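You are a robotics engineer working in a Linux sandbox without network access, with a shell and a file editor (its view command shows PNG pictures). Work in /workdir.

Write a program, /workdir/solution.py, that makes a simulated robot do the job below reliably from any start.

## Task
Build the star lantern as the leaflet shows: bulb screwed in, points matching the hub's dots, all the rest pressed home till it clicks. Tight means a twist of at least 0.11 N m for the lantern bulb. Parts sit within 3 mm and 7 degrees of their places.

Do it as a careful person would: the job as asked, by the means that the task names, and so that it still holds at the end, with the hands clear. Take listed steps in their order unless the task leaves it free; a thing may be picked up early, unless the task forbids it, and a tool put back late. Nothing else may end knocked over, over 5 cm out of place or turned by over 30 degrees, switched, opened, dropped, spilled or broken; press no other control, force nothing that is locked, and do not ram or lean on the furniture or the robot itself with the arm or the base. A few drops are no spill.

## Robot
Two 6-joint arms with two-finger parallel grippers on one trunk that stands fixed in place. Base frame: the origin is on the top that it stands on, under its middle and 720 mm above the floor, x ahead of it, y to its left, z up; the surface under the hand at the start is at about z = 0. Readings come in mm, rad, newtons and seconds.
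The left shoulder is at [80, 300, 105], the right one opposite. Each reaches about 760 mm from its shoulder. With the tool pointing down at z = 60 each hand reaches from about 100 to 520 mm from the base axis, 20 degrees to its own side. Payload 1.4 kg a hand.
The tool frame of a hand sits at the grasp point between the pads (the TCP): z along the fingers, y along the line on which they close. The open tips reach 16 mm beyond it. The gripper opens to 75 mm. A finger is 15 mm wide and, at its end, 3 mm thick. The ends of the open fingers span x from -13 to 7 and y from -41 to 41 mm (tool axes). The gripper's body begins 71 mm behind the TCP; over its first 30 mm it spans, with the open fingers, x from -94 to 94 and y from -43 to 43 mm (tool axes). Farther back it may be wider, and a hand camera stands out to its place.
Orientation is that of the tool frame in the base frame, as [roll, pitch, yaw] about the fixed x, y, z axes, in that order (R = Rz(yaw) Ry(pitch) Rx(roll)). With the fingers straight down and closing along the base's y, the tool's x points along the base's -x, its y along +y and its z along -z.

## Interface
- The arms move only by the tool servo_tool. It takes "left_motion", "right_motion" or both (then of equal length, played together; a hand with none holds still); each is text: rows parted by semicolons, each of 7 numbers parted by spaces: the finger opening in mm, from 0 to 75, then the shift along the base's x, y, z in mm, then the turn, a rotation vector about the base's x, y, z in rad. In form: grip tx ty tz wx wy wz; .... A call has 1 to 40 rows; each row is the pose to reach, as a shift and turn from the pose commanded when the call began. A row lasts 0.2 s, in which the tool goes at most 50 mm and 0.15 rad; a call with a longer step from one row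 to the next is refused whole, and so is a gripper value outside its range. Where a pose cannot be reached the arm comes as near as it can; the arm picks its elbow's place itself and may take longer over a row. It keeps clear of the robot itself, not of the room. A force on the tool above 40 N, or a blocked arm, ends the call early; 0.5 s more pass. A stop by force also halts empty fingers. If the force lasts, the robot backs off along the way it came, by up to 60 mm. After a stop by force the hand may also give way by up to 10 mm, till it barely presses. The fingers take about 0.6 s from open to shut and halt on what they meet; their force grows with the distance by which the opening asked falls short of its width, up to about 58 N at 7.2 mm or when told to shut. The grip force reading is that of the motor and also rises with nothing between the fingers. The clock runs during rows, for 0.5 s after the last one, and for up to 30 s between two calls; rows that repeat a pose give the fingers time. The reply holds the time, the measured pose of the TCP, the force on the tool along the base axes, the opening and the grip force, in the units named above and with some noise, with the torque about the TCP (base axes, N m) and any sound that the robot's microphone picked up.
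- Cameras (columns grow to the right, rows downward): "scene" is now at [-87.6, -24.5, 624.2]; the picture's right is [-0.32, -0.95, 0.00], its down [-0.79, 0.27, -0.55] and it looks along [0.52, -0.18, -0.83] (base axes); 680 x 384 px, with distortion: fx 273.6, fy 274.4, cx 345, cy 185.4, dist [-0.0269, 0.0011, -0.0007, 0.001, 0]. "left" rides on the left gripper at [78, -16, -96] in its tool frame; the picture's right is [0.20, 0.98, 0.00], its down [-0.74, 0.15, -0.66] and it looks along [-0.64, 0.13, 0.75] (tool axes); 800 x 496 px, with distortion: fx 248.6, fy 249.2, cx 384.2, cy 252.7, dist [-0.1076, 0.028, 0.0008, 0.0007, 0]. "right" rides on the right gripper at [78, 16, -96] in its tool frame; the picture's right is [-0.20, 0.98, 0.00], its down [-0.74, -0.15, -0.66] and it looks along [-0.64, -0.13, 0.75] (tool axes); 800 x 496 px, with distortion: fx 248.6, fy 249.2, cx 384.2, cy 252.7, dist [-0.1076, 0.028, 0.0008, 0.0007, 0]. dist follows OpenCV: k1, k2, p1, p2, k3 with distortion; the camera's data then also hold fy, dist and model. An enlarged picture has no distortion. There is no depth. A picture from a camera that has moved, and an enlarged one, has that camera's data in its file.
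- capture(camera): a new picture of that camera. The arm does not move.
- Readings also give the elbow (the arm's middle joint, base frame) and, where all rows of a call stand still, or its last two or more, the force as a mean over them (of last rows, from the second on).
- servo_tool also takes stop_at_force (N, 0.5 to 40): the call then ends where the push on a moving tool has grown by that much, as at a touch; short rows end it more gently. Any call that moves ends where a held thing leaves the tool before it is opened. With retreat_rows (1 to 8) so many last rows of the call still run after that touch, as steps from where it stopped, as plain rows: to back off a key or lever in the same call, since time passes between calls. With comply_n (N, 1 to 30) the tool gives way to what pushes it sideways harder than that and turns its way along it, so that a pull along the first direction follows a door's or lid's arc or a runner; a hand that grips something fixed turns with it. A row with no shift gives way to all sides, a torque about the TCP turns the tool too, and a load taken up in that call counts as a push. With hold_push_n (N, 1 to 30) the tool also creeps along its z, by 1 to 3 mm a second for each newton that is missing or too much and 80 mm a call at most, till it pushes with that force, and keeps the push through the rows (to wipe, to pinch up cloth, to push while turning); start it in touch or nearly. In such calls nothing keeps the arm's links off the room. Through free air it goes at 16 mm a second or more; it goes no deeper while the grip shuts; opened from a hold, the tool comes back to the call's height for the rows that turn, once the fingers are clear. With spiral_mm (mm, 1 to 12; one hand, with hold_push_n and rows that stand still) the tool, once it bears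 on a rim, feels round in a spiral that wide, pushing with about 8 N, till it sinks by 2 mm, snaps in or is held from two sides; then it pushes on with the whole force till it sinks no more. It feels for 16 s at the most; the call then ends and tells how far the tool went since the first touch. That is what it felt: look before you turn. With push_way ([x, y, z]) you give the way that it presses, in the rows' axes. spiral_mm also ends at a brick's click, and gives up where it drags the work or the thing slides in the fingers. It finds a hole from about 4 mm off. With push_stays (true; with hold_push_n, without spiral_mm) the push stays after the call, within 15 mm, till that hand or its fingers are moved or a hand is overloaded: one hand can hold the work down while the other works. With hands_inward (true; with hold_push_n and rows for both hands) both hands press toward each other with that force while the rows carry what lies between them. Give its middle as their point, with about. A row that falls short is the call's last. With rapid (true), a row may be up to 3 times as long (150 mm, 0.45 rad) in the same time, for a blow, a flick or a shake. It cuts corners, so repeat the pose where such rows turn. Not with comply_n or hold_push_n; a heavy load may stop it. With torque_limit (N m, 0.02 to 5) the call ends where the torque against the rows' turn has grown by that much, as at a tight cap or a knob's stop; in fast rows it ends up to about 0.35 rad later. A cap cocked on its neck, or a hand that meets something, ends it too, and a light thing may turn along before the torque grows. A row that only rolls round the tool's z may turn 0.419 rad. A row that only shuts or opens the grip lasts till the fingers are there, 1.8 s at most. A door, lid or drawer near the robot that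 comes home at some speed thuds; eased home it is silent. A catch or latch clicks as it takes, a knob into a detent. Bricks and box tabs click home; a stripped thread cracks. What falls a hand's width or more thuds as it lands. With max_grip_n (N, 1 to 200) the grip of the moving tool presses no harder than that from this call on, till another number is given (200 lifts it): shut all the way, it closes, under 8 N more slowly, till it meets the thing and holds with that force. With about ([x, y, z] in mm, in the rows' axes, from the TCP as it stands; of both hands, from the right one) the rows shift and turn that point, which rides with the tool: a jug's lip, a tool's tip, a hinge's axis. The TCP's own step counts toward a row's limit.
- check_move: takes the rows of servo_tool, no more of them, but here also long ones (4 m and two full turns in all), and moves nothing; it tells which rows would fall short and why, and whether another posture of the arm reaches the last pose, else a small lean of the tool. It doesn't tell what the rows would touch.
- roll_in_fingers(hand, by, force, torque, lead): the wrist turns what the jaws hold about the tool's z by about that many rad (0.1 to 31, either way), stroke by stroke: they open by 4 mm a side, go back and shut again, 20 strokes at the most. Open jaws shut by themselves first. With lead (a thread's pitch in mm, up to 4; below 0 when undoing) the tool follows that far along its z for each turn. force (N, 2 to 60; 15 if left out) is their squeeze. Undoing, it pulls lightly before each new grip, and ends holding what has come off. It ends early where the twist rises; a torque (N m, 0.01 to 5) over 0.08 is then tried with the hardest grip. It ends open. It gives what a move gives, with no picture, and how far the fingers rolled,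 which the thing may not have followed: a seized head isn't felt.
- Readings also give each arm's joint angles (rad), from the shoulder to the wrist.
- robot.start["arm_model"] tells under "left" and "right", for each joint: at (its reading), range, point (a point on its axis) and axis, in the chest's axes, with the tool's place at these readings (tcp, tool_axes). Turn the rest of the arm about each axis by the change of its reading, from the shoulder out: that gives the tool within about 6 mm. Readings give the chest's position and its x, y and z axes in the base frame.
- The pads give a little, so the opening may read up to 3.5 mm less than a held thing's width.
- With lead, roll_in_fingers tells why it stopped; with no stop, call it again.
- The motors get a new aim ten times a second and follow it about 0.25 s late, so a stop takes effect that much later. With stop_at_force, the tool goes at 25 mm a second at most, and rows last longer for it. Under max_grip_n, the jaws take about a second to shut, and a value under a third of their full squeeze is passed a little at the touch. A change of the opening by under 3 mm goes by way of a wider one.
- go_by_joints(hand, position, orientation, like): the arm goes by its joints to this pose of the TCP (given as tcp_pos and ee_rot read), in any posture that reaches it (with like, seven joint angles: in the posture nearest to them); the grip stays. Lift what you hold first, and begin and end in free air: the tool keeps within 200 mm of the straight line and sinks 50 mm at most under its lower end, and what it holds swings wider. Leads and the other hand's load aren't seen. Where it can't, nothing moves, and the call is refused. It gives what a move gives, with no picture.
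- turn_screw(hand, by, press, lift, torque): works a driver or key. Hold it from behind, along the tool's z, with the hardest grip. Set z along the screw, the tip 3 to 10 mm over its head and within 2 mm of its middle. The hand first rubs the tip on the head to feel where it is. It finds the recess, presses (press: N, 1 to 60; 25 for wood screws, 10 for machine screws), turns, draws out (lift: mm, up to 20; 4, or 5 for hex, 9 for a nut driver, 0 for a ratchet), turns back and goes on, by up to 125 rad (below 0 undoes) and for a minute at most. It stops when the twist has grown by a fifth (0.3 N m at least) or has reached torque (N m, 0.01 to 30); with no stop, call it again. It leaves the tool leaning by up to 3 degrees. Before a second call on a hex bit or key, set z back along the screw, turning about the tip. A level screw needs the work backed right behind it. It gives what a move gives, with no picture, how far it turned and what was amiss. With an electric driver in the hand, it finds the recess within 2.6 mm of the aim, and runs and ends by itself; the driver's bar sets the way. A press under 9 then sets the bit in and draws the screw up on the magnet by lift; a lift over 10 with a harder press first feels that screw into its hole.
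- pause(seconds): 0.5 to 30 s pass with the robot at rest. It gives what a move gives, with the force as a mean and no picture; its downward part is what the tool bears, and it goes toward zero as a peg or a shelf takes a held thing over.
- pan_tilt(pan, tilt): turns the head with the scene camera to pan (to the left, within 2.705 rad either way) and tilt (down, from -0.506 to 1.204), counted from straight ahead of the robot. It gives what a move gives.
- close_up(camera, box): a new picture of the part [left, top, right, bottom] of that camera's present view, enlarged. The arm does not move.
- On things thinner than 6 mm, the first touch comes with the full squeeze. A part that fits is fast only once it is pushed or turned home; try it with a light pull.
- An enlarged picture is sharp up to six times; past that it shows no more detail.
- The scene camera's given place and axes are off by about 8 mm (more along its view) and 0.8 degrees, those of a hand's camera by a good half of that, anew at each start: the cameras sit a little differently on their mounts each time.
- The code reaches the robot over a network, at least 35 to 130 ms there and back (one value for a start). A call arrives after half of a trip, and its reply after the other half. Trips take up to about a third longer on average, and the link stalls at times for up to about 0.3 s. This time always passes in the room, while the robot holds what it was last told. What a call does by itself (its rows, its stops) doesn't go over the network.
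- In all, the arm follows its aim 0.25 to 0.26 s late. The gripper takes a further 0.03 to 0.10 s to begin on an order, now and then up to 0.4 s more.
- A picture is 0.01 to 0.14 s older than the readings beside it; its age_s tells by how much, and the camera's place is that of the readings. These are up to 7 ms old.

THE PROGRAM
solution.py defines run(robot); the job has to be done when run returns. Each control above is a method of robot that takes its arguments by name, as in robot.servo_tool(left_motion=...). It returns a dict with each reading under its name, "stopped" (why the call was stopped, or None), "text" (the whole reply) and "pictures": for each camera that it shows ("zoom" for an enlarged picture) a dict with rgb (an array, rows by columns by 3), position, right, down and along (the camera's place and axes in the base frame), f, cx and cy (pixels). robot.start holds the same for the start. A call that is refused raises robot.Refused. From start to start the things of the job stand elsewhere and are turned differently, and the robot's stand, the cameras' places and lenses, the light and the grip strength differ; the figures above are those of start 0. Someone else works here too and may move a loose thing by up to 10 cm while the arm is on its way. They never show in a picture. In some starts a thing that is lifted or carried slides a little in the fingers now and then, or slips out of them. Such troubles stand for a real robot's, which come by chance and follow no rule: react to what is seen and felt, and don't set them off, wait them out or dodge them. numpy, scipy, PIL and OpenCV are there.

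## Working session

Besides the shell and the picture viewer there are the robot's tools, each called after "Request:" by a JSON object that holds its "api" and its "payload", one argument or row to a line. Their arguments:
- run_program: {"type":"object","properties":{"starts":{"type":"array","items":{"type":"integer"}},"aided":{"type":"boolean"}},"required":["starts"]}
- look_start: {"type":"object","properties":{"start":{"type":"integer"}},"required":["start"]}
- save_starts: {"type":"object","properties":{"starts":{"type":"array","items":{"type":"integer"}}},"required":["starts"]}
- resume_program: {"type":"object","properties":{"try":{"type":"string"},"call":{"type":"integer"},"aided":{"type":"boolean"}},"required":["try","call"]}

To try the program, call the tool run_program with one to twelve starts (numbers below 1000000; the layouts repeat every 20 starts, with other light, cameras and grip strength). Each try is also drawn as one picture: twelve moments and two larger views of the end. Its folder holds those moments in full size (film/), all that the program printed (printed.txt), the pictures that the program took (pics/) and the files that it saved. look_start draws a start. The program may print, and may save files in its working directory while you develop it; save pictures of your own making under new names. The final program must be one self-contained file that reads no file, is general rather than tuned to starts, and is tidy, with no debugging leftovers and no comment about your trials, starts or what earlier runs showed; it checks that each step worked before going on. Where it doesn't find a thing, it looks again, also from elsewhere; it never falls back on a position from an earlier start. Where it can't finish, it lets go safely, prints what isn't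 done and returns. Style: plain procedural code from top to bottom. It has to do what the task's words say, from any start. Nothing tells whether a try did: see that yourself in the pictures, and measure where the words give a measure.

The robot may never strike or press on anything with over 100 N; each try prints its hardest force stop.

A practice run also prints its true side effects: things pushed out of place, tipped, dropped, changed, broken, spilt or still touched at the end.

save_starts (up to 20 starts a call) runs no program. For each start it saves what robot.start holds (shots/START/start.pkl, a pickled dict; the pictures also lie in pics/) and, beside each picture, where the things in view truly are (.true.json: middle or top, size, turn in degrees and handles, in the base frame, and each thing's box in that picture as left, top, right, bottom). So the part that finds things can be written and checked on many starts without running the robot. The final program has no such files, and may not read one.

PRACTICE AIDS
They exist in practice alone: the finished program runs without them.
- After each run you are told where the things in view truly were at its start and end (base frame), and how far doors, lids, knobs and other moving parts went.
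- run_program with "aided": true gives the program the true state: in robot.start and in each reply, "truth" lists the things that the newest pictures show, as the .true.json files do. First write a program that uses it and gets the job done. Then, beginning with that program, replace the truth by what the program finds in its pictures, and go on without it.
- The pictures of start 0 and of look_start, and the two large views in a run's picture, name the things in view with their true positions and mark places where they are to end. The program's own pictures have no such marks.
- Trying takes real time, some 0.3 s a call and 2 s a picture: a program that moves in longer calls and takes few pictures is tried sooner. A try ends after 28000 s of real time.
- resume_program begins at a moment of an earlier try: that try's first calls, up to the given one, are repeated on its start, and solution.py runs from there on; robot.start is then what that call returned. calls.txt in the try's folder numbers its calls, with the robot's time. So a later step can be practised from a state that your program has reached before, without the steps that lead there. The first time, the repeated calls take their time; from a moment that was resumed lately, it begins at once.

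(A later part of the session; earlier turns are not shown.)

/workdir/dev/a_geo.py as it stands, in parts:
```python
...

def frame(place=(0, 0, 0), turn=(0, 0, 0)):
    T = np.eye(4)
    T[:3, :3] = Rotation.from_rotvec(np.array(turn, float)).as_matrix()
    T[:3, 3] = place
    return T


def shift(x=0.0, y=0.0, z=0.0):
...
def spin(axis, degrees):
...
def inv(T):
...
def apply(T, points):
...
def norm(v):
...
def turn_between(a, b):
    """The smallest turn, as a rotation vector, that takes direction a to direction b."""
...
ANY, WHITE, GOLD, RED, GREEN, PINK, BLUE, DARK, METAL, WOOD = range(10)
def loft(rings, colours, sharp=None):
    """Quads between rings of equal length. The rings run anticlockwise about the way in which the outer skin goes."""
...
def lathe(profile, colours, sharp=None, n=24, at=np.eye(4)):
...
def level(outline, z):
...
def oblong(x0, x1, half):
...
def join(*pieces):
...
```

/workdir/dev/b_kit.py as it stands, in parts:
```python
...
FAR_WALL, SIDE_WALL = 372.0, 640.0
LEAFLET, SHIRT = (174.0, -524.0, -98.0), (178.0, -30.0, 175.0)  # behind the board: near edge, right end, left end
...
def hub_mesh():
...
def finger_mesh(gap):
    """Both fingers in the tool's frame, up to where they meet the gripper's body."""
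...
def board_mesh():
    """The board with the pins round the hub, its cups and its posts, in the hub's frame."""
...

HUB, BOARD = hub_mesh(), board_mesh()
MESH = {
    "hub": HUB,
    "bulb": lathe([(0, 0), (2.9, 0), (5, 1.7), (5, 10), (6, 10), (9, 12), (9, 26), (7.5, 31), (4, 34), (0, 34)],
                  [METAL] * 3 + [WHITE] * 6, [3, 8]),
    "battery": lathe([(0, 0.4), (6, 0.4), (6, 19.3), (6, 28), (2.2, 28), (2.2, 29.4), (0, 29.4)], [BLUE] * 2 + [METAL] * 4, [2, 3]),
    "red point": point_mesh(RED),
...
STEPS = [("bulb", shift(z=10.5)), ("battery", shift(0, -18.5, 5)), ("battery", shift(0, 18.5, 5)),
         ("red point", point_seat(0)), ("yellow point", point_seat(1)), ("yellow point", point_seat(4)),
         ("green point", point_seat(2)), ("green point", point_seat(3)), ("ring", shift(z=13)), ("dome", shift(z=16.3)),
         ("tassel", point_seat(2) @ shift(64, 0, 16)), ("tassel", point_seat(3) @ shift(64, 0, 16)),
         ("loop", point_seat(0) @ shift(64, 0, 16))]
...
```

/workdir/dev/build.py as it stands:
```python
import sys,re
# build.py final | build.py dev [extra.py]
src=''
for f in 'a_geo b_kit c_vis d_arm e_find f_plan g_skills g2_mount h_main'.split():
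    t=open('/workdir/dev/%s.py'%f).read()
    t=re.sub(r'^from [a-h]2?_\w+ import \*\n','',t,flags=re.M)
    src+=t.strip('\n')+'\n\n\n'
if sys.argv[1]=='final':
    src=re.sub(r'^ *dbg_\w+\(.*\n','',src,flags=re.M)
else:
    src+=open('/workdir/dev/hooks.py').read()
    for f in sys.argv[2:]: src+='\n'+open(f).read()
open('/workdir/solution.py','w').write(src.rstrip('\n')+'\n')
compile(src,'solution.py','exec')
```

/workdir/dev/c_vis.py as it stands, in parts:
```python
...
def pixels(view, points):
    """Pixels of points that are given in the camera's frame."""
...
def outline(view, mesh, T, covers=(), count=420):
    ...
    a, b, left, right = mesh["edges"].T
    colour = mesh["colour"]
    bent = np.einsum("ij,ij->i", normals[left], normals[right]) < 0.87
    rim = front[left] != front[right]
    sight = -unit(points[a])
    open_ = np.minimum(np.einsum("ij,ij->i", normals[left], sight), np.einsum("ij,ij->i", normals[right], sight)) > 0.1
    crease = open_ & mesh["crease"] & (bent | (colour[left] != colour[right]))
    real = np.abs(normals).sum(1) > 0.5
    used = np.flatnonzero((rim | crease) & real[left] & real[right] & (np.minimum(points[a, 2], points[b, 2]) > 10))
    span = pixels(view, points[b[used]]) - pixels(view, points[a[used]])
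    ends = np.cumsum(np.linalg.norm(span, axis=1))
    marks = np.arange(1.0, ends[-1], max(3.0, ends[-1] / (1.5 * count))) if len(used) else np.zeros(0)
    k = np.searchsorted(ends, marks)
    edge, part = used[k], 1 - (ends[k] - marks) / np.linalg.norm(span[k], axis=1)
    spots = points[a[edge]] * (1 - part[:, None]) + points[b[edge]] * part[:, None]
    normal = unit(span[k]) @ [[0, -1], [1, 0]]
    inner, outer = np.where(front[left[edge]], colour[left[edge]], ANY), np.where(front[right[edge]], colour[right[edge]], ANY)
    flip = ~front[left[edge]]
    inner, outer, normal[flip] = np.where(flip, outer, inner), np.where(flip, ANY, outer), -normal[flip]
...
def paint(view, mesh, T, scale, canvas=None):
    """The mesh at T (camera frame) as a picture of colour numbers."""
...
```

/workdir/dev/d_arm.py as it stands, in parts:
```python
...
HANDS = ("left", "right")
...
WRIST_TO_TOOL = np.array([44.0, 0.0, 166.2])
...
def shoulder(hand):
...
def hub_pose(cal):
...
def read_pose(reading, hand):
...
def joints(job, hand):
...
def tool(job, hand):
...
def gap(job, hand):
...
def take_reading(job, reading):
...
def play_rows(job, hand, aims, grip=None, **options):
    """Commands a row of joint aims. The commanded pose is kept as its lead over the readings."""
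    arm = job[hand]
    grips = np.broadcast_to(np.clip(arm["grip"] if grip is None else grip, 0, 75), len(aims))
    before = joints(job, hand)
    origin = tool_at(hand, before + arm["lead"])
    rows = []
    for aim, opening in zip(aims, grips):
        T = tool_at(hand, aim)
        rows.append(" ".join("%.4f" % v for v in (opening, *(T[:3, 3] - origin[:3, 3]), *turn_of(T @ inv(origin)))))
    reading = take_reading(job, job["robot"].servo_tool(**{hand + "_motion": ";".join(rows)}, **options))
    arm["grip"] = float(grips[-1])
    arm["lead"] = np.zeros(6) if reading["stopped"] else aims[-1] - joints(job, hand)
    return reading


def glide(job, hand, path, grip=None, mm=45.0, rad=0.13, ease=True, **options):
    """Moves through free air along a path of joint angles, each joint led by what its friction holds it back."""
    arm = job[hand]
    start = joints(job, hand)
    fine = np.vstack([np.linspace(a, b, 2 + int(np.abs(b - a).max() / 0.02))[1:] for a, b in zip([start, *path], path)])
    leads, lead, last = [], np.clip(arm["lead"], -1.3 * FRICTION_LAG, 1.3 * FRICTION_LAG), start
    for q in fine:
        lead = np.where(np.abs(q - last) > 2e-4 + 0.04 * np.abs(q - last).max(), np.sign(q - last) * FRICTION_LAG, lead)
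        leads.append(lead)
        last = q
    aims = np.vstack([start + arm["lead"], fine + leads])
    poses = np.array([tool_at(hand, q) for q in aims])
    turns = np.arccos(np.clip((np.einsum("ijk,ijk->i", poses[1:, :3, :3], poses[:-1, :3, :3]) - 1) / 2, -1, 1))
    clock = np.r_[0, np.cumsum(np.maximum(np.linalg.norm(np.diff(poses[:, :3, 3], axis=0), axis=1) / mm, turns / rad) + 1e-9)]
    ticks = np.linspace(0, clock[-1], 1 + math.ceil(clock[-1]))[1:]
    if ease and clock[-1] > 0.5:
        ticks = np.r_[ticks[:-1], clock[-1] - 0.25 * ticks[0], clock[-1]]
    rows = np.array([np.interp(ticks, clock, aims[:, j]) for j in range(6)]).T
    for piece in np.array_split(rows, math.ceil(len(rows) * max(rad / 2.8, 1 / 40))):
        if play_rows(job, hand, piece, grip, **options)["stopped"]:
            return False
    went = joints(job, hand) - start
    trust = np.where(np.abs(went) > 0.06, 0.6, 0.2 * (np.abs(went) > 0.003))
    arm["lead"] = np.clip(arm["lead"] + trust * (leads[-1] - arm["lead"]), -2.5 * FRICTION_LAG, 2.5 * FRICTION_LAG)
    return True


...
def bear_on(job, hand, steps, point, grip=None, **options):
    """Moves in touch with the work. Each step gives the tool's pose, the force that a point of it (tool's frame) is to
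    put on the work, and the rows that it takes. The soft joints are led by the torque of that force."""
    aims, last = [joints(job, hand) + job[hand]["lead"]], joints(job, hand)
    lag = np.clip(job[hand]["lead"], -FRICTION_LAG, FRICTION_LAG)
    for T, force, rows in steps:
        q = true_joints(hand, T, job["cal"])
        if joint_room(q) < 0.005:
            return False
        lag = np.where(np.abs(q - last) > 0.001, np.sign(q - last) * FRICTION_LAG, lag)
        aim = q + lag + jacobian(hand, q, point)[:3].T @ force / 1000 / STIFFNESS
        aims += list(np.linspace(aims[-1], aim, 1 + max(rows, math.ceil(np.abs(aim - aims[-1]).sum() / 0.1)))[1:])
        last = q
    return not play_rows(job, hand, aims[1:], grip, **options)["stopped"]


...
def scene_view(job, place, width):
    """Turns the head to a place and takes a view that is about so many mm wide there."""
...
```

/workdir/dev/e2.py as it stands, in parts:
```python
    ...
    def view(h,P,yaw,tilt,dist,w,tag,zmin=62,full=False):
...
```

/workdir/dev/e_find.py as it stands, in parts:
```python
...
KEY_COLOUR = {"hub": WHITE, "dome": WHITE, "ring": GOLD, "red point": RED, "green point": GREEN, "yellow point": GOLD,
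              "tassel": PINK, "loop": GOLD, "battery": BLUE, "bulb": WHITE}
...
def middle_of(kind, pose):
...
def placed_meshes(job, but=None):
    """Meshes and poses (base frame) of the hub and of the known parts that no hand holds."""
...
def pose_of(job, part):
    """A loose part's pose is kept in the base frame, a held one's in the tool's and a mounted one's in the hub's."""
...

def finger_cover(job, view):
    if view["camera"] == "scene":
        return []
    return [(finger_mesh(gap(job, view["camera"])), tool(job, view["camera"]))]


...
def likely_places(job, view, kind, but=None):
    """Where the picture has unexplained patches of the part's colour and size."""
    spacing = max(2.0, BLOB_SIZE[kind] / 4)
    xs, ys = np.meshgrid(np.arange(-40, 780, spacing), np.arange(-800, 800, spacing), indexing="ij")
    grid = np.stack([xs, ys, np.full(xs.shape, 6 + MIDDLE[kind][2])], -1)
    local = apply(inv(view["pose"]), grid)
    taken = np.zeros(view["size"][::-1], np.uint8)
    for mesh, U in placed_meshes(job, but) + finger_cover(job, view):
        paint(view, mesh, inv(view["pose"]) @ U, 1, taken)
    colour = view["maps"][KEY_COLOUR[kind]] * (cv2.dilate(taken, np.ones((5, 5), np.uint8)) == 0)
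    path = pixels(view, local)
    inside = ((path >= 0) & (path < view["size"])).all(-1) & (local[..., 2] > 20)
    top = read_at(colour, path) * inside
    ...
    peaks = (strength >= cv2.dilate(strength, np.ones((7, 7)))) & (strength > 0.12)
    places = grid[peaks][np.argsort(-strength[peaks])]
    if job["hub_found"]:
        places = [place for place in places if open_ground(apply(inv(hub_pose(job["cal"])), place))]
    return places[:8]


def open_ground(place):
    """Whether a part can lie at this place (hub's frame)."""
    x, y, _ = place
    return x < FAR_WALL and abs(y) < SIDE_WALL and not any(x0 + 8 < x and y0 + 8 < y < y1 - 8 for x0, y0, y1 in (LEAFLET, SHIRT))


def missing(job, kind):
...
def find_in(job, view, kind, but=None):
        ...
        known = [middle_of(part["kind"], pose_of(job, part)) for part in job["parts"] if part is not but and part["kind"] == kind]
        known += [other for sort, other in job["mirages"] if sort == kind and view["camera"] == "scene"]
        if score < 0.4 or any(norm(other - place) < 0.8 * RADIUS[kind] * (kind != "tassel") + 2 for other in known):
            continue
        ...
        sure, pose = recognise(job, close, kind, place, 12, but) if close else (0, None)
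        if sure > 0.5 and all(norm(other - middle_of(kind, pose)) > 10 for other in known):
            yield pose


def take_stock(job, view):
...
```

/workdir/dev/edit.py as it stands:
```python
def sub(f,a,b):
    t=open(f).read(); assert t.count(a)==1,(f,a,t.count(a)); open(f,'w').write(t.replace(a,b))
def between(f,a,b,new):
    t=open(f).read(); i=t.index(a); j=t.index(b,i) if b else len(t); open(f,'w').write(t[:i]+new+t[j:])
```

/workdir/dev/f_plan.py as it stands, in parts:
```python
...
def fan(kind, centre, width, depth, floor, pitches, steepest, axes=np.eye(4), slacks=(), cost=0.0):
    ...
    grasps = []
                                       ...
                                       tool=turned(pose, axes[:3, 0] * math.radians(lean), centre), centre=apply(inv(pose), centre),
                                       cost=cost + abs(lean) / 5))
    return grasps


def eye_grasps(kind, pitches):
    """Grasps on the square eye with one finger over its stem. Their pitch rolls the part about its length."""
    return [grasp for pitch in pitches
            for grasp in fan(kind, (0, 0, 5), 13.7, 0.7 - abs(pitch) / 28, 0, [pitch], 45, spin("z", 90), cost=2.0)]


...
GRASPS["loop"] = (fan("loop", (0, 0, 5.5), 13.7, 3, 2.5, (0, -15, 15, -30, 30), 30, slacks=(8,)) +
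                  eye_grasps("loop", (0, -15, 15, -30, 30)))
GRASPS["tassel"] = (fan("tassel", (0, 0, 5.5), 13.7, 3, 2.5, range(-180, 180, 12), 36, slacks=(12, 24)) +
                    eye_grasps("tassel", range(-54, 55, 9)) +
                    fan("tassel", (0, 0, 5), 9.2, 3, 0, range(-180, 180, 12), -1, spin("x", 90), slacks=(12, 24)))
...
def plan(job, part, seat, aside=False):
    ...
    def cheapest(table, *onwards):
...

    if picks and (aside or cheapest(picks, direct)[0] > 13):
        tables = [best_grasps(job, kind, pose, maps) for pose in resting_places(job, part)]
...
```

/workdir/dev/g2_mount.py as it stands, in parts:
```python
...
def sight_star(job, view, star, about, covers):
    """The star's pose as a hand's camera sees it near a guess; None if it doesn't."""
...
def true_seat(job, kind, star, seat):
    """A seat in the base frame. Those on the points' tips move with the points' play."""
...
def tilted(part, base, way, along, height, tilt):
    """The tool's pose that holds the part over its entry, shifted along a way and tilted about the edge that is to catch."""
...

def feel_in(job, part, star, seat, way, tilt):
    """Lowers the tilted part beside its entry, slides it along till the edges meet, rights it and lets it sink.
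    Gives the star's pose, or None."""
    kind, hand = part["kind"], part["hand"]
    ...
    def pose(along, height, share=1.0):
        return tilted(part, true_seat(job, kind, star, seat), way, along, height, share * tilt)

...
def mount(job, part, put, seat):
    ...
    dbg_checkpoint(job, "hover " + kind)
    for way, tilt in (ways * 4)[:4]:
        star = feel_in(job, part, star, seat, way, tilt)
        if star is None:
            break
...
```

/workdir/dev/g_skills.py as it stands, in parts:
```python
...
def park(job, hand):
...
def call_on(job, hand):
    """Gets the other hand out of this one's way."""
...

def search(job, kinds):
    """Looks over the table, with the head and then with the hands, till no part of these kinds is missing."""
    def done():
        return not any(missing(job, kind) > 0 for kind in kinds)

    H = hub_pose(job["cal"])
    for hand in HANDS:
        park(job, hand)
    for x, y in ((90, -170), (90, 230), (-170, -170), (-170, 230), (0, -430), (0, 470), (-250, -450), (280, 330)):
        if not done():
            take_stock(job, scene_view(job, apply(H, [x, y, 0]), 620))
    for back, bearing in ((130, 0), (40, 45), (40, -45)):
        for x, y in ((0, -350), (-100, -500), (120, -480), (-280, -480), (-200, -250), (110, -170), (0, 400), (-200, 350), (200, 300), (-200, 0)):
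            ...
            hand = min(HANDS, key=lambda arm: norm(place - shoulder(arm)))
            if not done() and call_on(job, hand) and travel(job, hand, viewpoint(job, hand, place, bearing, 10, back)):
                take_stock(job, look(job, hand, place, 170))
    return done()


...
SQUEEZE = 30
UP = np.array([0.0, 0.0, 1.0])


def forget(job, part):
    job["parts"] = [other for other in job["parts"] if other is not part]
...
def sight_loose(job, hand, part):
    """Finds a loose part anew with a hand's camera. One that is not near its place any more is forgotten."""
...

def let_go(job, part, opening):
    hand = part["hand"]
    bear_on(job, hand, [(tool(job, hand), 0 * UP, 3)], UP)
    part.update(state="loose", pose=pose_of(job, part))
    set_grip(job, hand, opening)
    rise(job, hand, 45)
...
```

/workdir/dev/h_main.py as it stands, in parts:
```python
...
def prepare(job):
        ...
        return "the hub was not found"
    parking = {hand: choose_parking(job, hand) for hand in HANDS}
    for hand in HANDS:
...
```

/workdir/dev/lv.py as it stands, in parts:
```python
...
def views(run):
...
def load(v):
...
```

View /workdir/pics/a.png

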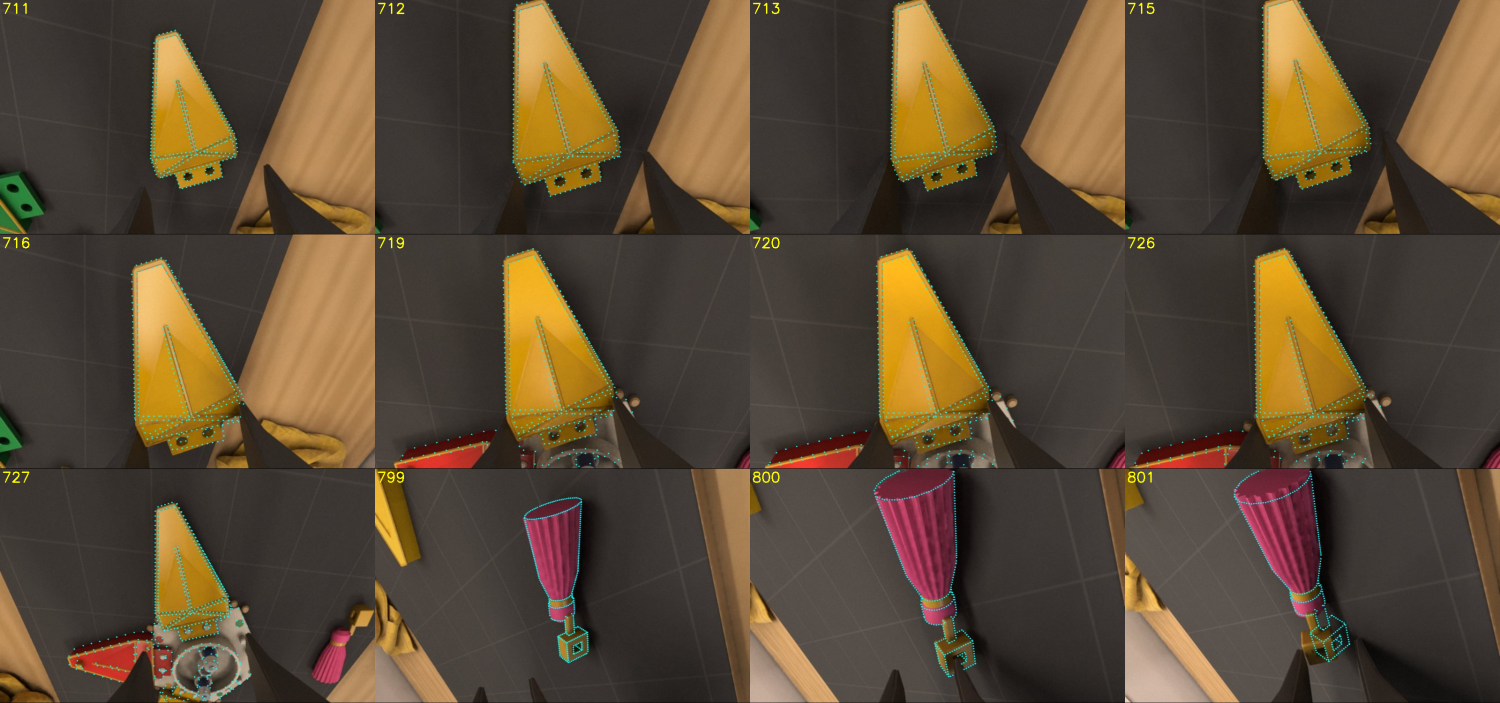

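```bash
cd /workdir/dev; python3 - <<'E'
from edit import *
# A: only edges in view are sampled
sub('c_vis.py','''    used = np.flatnonzero((rim | crease) & real[left] & real[right] & (np.minimum(points[a, 2], points[b, 2]) > 10))
    span = pixels(view, points[b[used]]) - pixels(view, points[a[used]])
''','''    at = pixels(view, points)
    shown = ((np.maximum(at[a], at[b]) > 0) & (np.minimum(at[a], at[b]) < view["size"])).all(1)
    used = np.flatnonzero((rim | crease) & real[left] & real[right] & shown & (np.minimum(points[a, 2], points[b, 2]) > 10))
    span = at[b[used]] - at[a[used]]
''')
# B: masks
sub('b_kit.py','''HUB, BOARD = hub_mesh(), board_mesh()
''','''def leaflet_mesh():
    near, right, left = LEAFLET
    rings = [level(oblong(x, x + 2, (left - right) / 2) + [0, (left + right) / 2], z) for x, z in ((near + 9, 25), (near + 96, 266))]
    return loft(rings, WHITE)


HUB, BOARD, LEAFLET_SHEET = hub_mesh(), board_mesh(), leaflet_mesh()
''')
sub('e_find.py','''def finger_cover(job, view):
    if view["camera"] == "scene":
        return []
    return [(finger_mesh(gap(job, view["camera"])), tool(job, view["camera"]))]
''','''def robot_cover(job, view):
    """What hides things in a view: a hand camera's own fingers, or the arms in the head's picture."""
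    if view["camera"] != "scene":
        return [(finger_mesh(gap(job, view["camera"])), tool(job, view["camera"]))]
    links = []
    for hand in HANDS:
        T = read_pose(job["reading"], hand)
        chain = [shoulder(hand) * [1, 1, 0], shoulder(hand), np.array(job["reading"][hand + "_elbow"]), apply(T, -WRIST_TO_TOOL),
                 apply(T, [-44, 0, -60])]
        links += [(lathe([(0, -20), (32, -10), (32, norm(b - a) + 10), (0, norm(b - a) + 20)], DARK, n=8), frame(a, turn_between(UP, b - a)))
                  for a, b in zip(chain, chain[1:])]
    return links
''')
import re
for f in 'e_find g_skills g2_mount'.split():
    t=open(f+'.py').read().replace('finger_cover','robot_cover'); open(f+'.py','w').write(t)
sub('g_skills.py','UP = np.array([0.0, 0.0, 1.0])\n','')
sub('a_geo.py','''def frame(place''','''UP = np.array([0.0, 0.0, 1.0])


def frame(place''')
sub('e_find.py','''    for mesh, U in placed_meshes(job, but) + robot_cover(job, view):
        paint(''','''    for mesh, U in placed_meshes(job, but) + robot_cover(job, view) + [(LEAFLET_SHEET, hub_pose(job["cal"]))] * job["hub_found"]:
        paint(''')
sub('e_find.py','''    places = grid[peaks][np.argsort(-strength[peaks])]
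    if job["hub_found"]:
        places = [place for place in places if open_ground(apply(inv(hub_pose(job["cal"])), place))]
    return places[:8]


def open_ground(place):
    """Whether a part can lie at this place (hub's frame)."""
    x, y, _ = place
    return x < FAR_WALL and abs(y) < SIDE_WALL and not any(x0 + 8 < x and y0 + 8 < y < y1 - 8 for x0, y0, y1 in (LEAFLET, SHIRT))
''','''    return [place for place in grid[peaks][np.argsort(-strength[peaks])] if open_ground(job, place)][:8]


def open_ground(job, place):
    """Whether a part can lie at this place."""
    x, y, _ = apply(inv(hub_pose(job["cal"])), place)
    taken = x > FAR_WALL or abs(y) > SIDE_WALL or any(x0 + 8 < x and y0 + 8 < y < y1 - 8 for x0, y0, y1 in (LEAFLET, SHIRT))
    return not (job["hub_found"] and taken) and 55 < min(math.dist(place[:2], shoulder(hand)[:2]) for hand in HANDS) < 700
''')
sub('e_find.py','''        known += [other for sort, other in job["mirages"] if sort == kind and view["camera"] == "scene"]
''','''        known += [other for sort, other in job["mirages"] if sort == kind and norm(place - view["pose"][:3, 3]) > 300]
''')
sub('e_find.py','''        if sure > 0.5 and all(norm(other - middle_of(kind, pose)) > 10 for other in known):''','''        if sure > 0.5 and open_ground(job, middle_of(kind, pose)) and all(norm(other - middle_of(kind, pose)) > 10 for other in known):''')
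# stock before parking
sub('g_skills.py','''def search(job, kinds):
    """Looks over the table, with the head and then with the hands, till no part of these kinds is missing."""
    def done():
        return not any(missing(job, kind) > 0 for kind in kinds)

    H = hub_pose(job["cal"])
    for hand in HANDS:
        park(job, hand)
    for x, y in ((90, -170), (90, 230), (-170, -170), (-170, 230), (0, -430), (0, 470), (-250, -450), (280, 330)):
        if not done():
            take_stock(job, scene_view(job, apply(H, [x, y, 0]), 620))
''','''def all_found(job, kinds):
    return not any(missing(job, kind) > 0 for kind in kinds)


def look_round(job, kinds, places):
    for x, y in places:
        if not all_found(job, kinds):
            take_stock(job, scene_view(job, apply(hub_pose(job["cal"]), [x, y, 0]), 620))


def search(job, kinds):
    """Looks over the table, with the head and then with the hands, till no part of these kinds is missing."""
    H = hub_pose(job["cal"])
    for hand in HANDS:
        park(job, hand)
    look_round(job, kinds, ((90, -170), (90, 230), (-170, -170), (-170, 230), (0, -430), (0, 470), (-250, -450), (280, 330)))
''')
sub('g_skills.py','''            if not done() and call_on(''','''            if not all_found(job, kinds) and call_on(''')
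sub('g_skills.py','''    return done()
''','''    return all_found(job, kinds)
''')
sub('h_main.py','''    parking = {hand:''','''    look_round(job, KEY_COLOUR, ((-120, -200), (-120, 230), (-100, -480)))
    parking = {hand:''')
# C: falling short
sub('d_arm.py','''    reading = take_reading(job, job["robot"].servo_tool(**{hand + "_motion": ";".join(rows)}, **options))
    arm["grip"] = float(grips[-1])
    arm["lead"] = np.zeros(6) if reading["stopped"] else aims[-1] - joints(job, hand)
    return reading
''','''    reading = take_reading(job, job["robot"].servo_tool(**{hand + "_motion": ";".join(rows)}, **options))
    whole = not reading["stopped"] and "out of reach" not in reading["text"]
    arm["grip"] = float(grips[-1])
    arm["lead"] = aims[-1] - joints(job, hand) if whole else np.zeros(6)
    return whole
''')
sub('d_arm.py','''    """Commands a row of joint aims. The commanded pose is kept as its lead over the readings."""''','''    """Commands a row of joint aims, and tells whether it ran to its end. The commanded pose is kept as its lead over
    the readings."""''')
sub('d_arm.py','''        if play_rows(job, hand, piece, grip, **options)["stopped"]:''','''        if not play_rows(job, hand, piece, grip, **options):''')
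sub('d_arm.py','''    return not play_rows(job, hand, aims[1:], grip, **options)["stopped"]''','''    return play_rows(job, hand, aims[1:], grip, **options)''')
# D: look after putting down
sub('g_skills.py','''    let_go(job, part, opening)


def put_down''','''    let_go(job, part, opening)
    sight_loose(job, hand, part)


def put_down''')
# E + leans
sub('f_plan.py','''def eye_grasps(kind, pitches):''','''def eye_grasps(kind, pitches, cost):''')
sub('f_plan.py','''spin("z", 90), cost=2.0)]''','''spin("z", 90), cost=cost)]''')
sub('f_plan.py','''eye_grasps("loop", (0, -15, 15, -30, 30)))''','''eye_grasps("loop", (0, -15, 15, -30, 30), 12))''')
sub('f_plan.py','''eye_grasps("tassel", range(-54, 55, 9)) +''','''eye_grasps("tassel", range(-54, 55, 9), 2) +''')
sub('f_plan.py','cost=cost + abs(lean) / 5))','cost=cost + abs(lean) / 2))')
sub('f_plan.py','cheapest(picks, direct)[0] > 13','cheapest(picks, direct)[0] > 10')
# retries with side offsets
sub('g2_mount.py','''def feel_in(job, part, star, seat, way, tilt):
    """Lowers the tilted part beside its entry, slides it along till the edges meet, rights it and lets it sink.
    Gives the star's pose, or None."""''','''def feel_in(job, part, star, seat, way, tilt, aside):
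    """Lowers the tilted part beside its entry, slides it along till the edges meet, rights it and lets it sink.
    aside shifts all this across the way. Gives the star's pose, or None."""''')
sub('g2_mount.py','''        return tilted(part, true_seat(job, kind, star, seat), way, along, height, share * tilt)''','''        return shift(*np.cross(UP, way) * aside) @ tilted(part, true_seat(job, kind, star, seat), way, along, height, share * tilt)''')
sub('g2_mount.py','''    for way, tilt in (ways * 4)[:4]:
        star = feel_in(job, part, star, seat, way, tilt)
''','''    for (way, tilt), aside in zip(ways * 7, (0, 1.5, -1.5, 0, 3, -3, 0) if len(ways) < 3 else (0, 0, 0, 0, 2, -2)):
        star = feel_in(job, part, star, seat, way, tilt, aside)
''')
E
grep -n "take_reading" *.py | grep -v "^x\|^e[0-9]"; cat > t1.py <<'E'
from lv import *
V=views('015_start1')
ims=[]
for n in (1,34,68,66,13,20):
    job,v=load(V[n]); 
    taken=np.zeros(v['size'][::-1],np.uint8)
    for mesh,U in robot_cover(job,v)+[(LEAFLET_SHEET,hub_pose(job['cal']))]*job['hub_found']: paint(v,mesh,inv(v['pose'])@U,1,taken)
    im=v['rgb'][...,::-1].copy(); im[taken>0]=im[taken>0]*0.6+np.array([100,0,0]); ims.append(cv2.resize(im,(500,290)))
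    print(n,[p.round() for p in likely_places(job,v,'bulb')])
cv2.imwrite('/workdir/pics/a.png',np.vstack([np.hstack(ims[:3]),np.hstack(ims[3:])]))
job,v=load(V[820]); part=[p for p in job['parts'] if p['state']=='held'][0]
H=hub_pose(job['cal']); seat=STEPS[-1][1]
sight_star(job,v,H,seat[:3,3],robot_cover(job,v)+[(MESH['loop'],pose_of(job,part))])
E
python3 t1.py
```

```text
d_arm.py:154:def take_reading(job, reading):
d_arm.py:170:    reading = take_reading(job, job["robot"].servo_tool(**{hand + "_motion": ";".join(rows)}, **options))
d_arm.py:285:    take_reading(job, job["robot"].pan_tilt(pan=math.atan2(y, x), tilt=min(1.2, math.atan2(-z, math.hypot(x, y)))))
1 [array([ 192., -376.,   23.]), array([ 438., -566.,   23.]), array([ 146., -358.,   23.]), array([ 176., -406.,   23.]), array([ 336., -204.,   23.]), array([ 438., -238.,   23.]), array([ 376., -152.,   23.]), array([ 376., -258.,   23.])]
34 [array([ 216., -388.,   23.]), array([ 554., -428.,   23.]), array([ 550., -302.,   23.]), array([ 182., -362.,   23.]), array([ -40., -602.,   23.]), array([ 572., -348.,   23.]), array([ -40., -576.,   23.]), array([ 552., -362.,   23.])]
68 [array([ 556., -598.,   23.]), array([ 540., -644.,   23.]), array([ 544., -684.,   23.]), array([ 580., -646.,   23.]), array([ 596., -708.,   23.]), array([ 612., -716.,   23.])]
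66 [array([ 540., -460.,   23.]), array([ 538., -382.,   23.]), array([ 540., -424.,   23.]), array([ 566., -490.,   23.]), array([ 538., -494.,   23.])]
13 []
20 [array([ 568., -696.,   23.]), array([ 554., -320.,   23.]), array([ 534., -488.,   23.]), array([ 572., -350.,   23.]), array([ 554., -436.,   23.]), array([ 558., -460.,   23.]), array([ 554., -362.,   23.]), array([ 554., -380.,   23.])]
    star 0.54 [2.1 1.  0.6] [-0.1 -0.1  0.3]
```

View /workdir/pics/a.png

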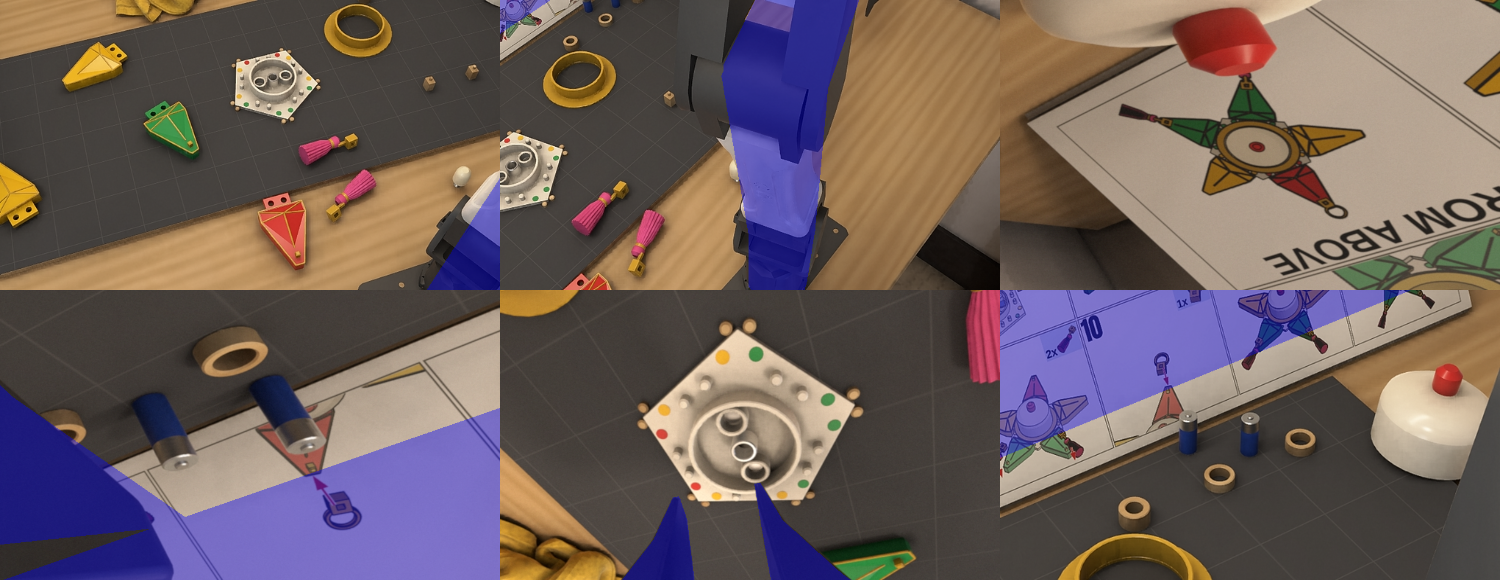

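```bash
cd /workdir/dev; python3 - <<'E'
from edit import *
sub('b_kit.py','''    rings = [level(oblong(x, x + 2, (left - right) / 2) + [0, (left + right) / 2], z) for x, z in ((near + 9, 25), (near + 96, 266))]
    return loft(rings, WHITE)
''','''    ys = np.linspace(left, right, 9)
    section = np.c_[np.repeat([0, 2], len(ys)), np.r_[ys, ys[::-1]]]
    return loft([level(section + [near + 0.36 * z, 0], z) for z in np.linspace(25, 266, 7)], WHITE)
''')
E
python3 build.py dev; cat > rep.sh <<'E'
#!/bin/bash
# rep.sh RUN : one line per start
for d in /workdir/runs/$1_start*; do echo "== $(basename $d) $(grep -E 'END' $d/log.txt | cut -c1-60) $(grep MISSING $d/log.txt | cut -d']' -f1,2 | cut -c1-80)"; awk '/PLAN/{p++} /LOST/{l++} /touch/{t++} /STEP/{printf "%s%s:%s/p%d/t%d%s ", substr($5,1,4), ($0 ~ /False/ ? "-FAIL" : ""), $NF, p, t, (l? "/LOST" l : ""); p=0;t=0;l=0} /Traceback/{printf "CRASH "} END{print ""}' $d/log.txt; done
E
chmod +x rep.sh; ./rep.sh 015
```

```text
== 015_start1 [1481 1387s p911] END real 2563 [92 78s p68] MISSING [
bulb-FAIL:472s/p14/t0 batt:36s/p1/t1 batt:42s/p1/t1 red:43s/p2/t1 yell:34s/p1/t1 yell:109s/p4/t3 gree:48s/p1/t2 gree:101s/p5/t1 ring:31s/p1/t1 dome:34s/p1/t1 tass:109s/p5/t1 tass:92s/p4/t2 loop-FAIL:158s/p3/t0 
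```

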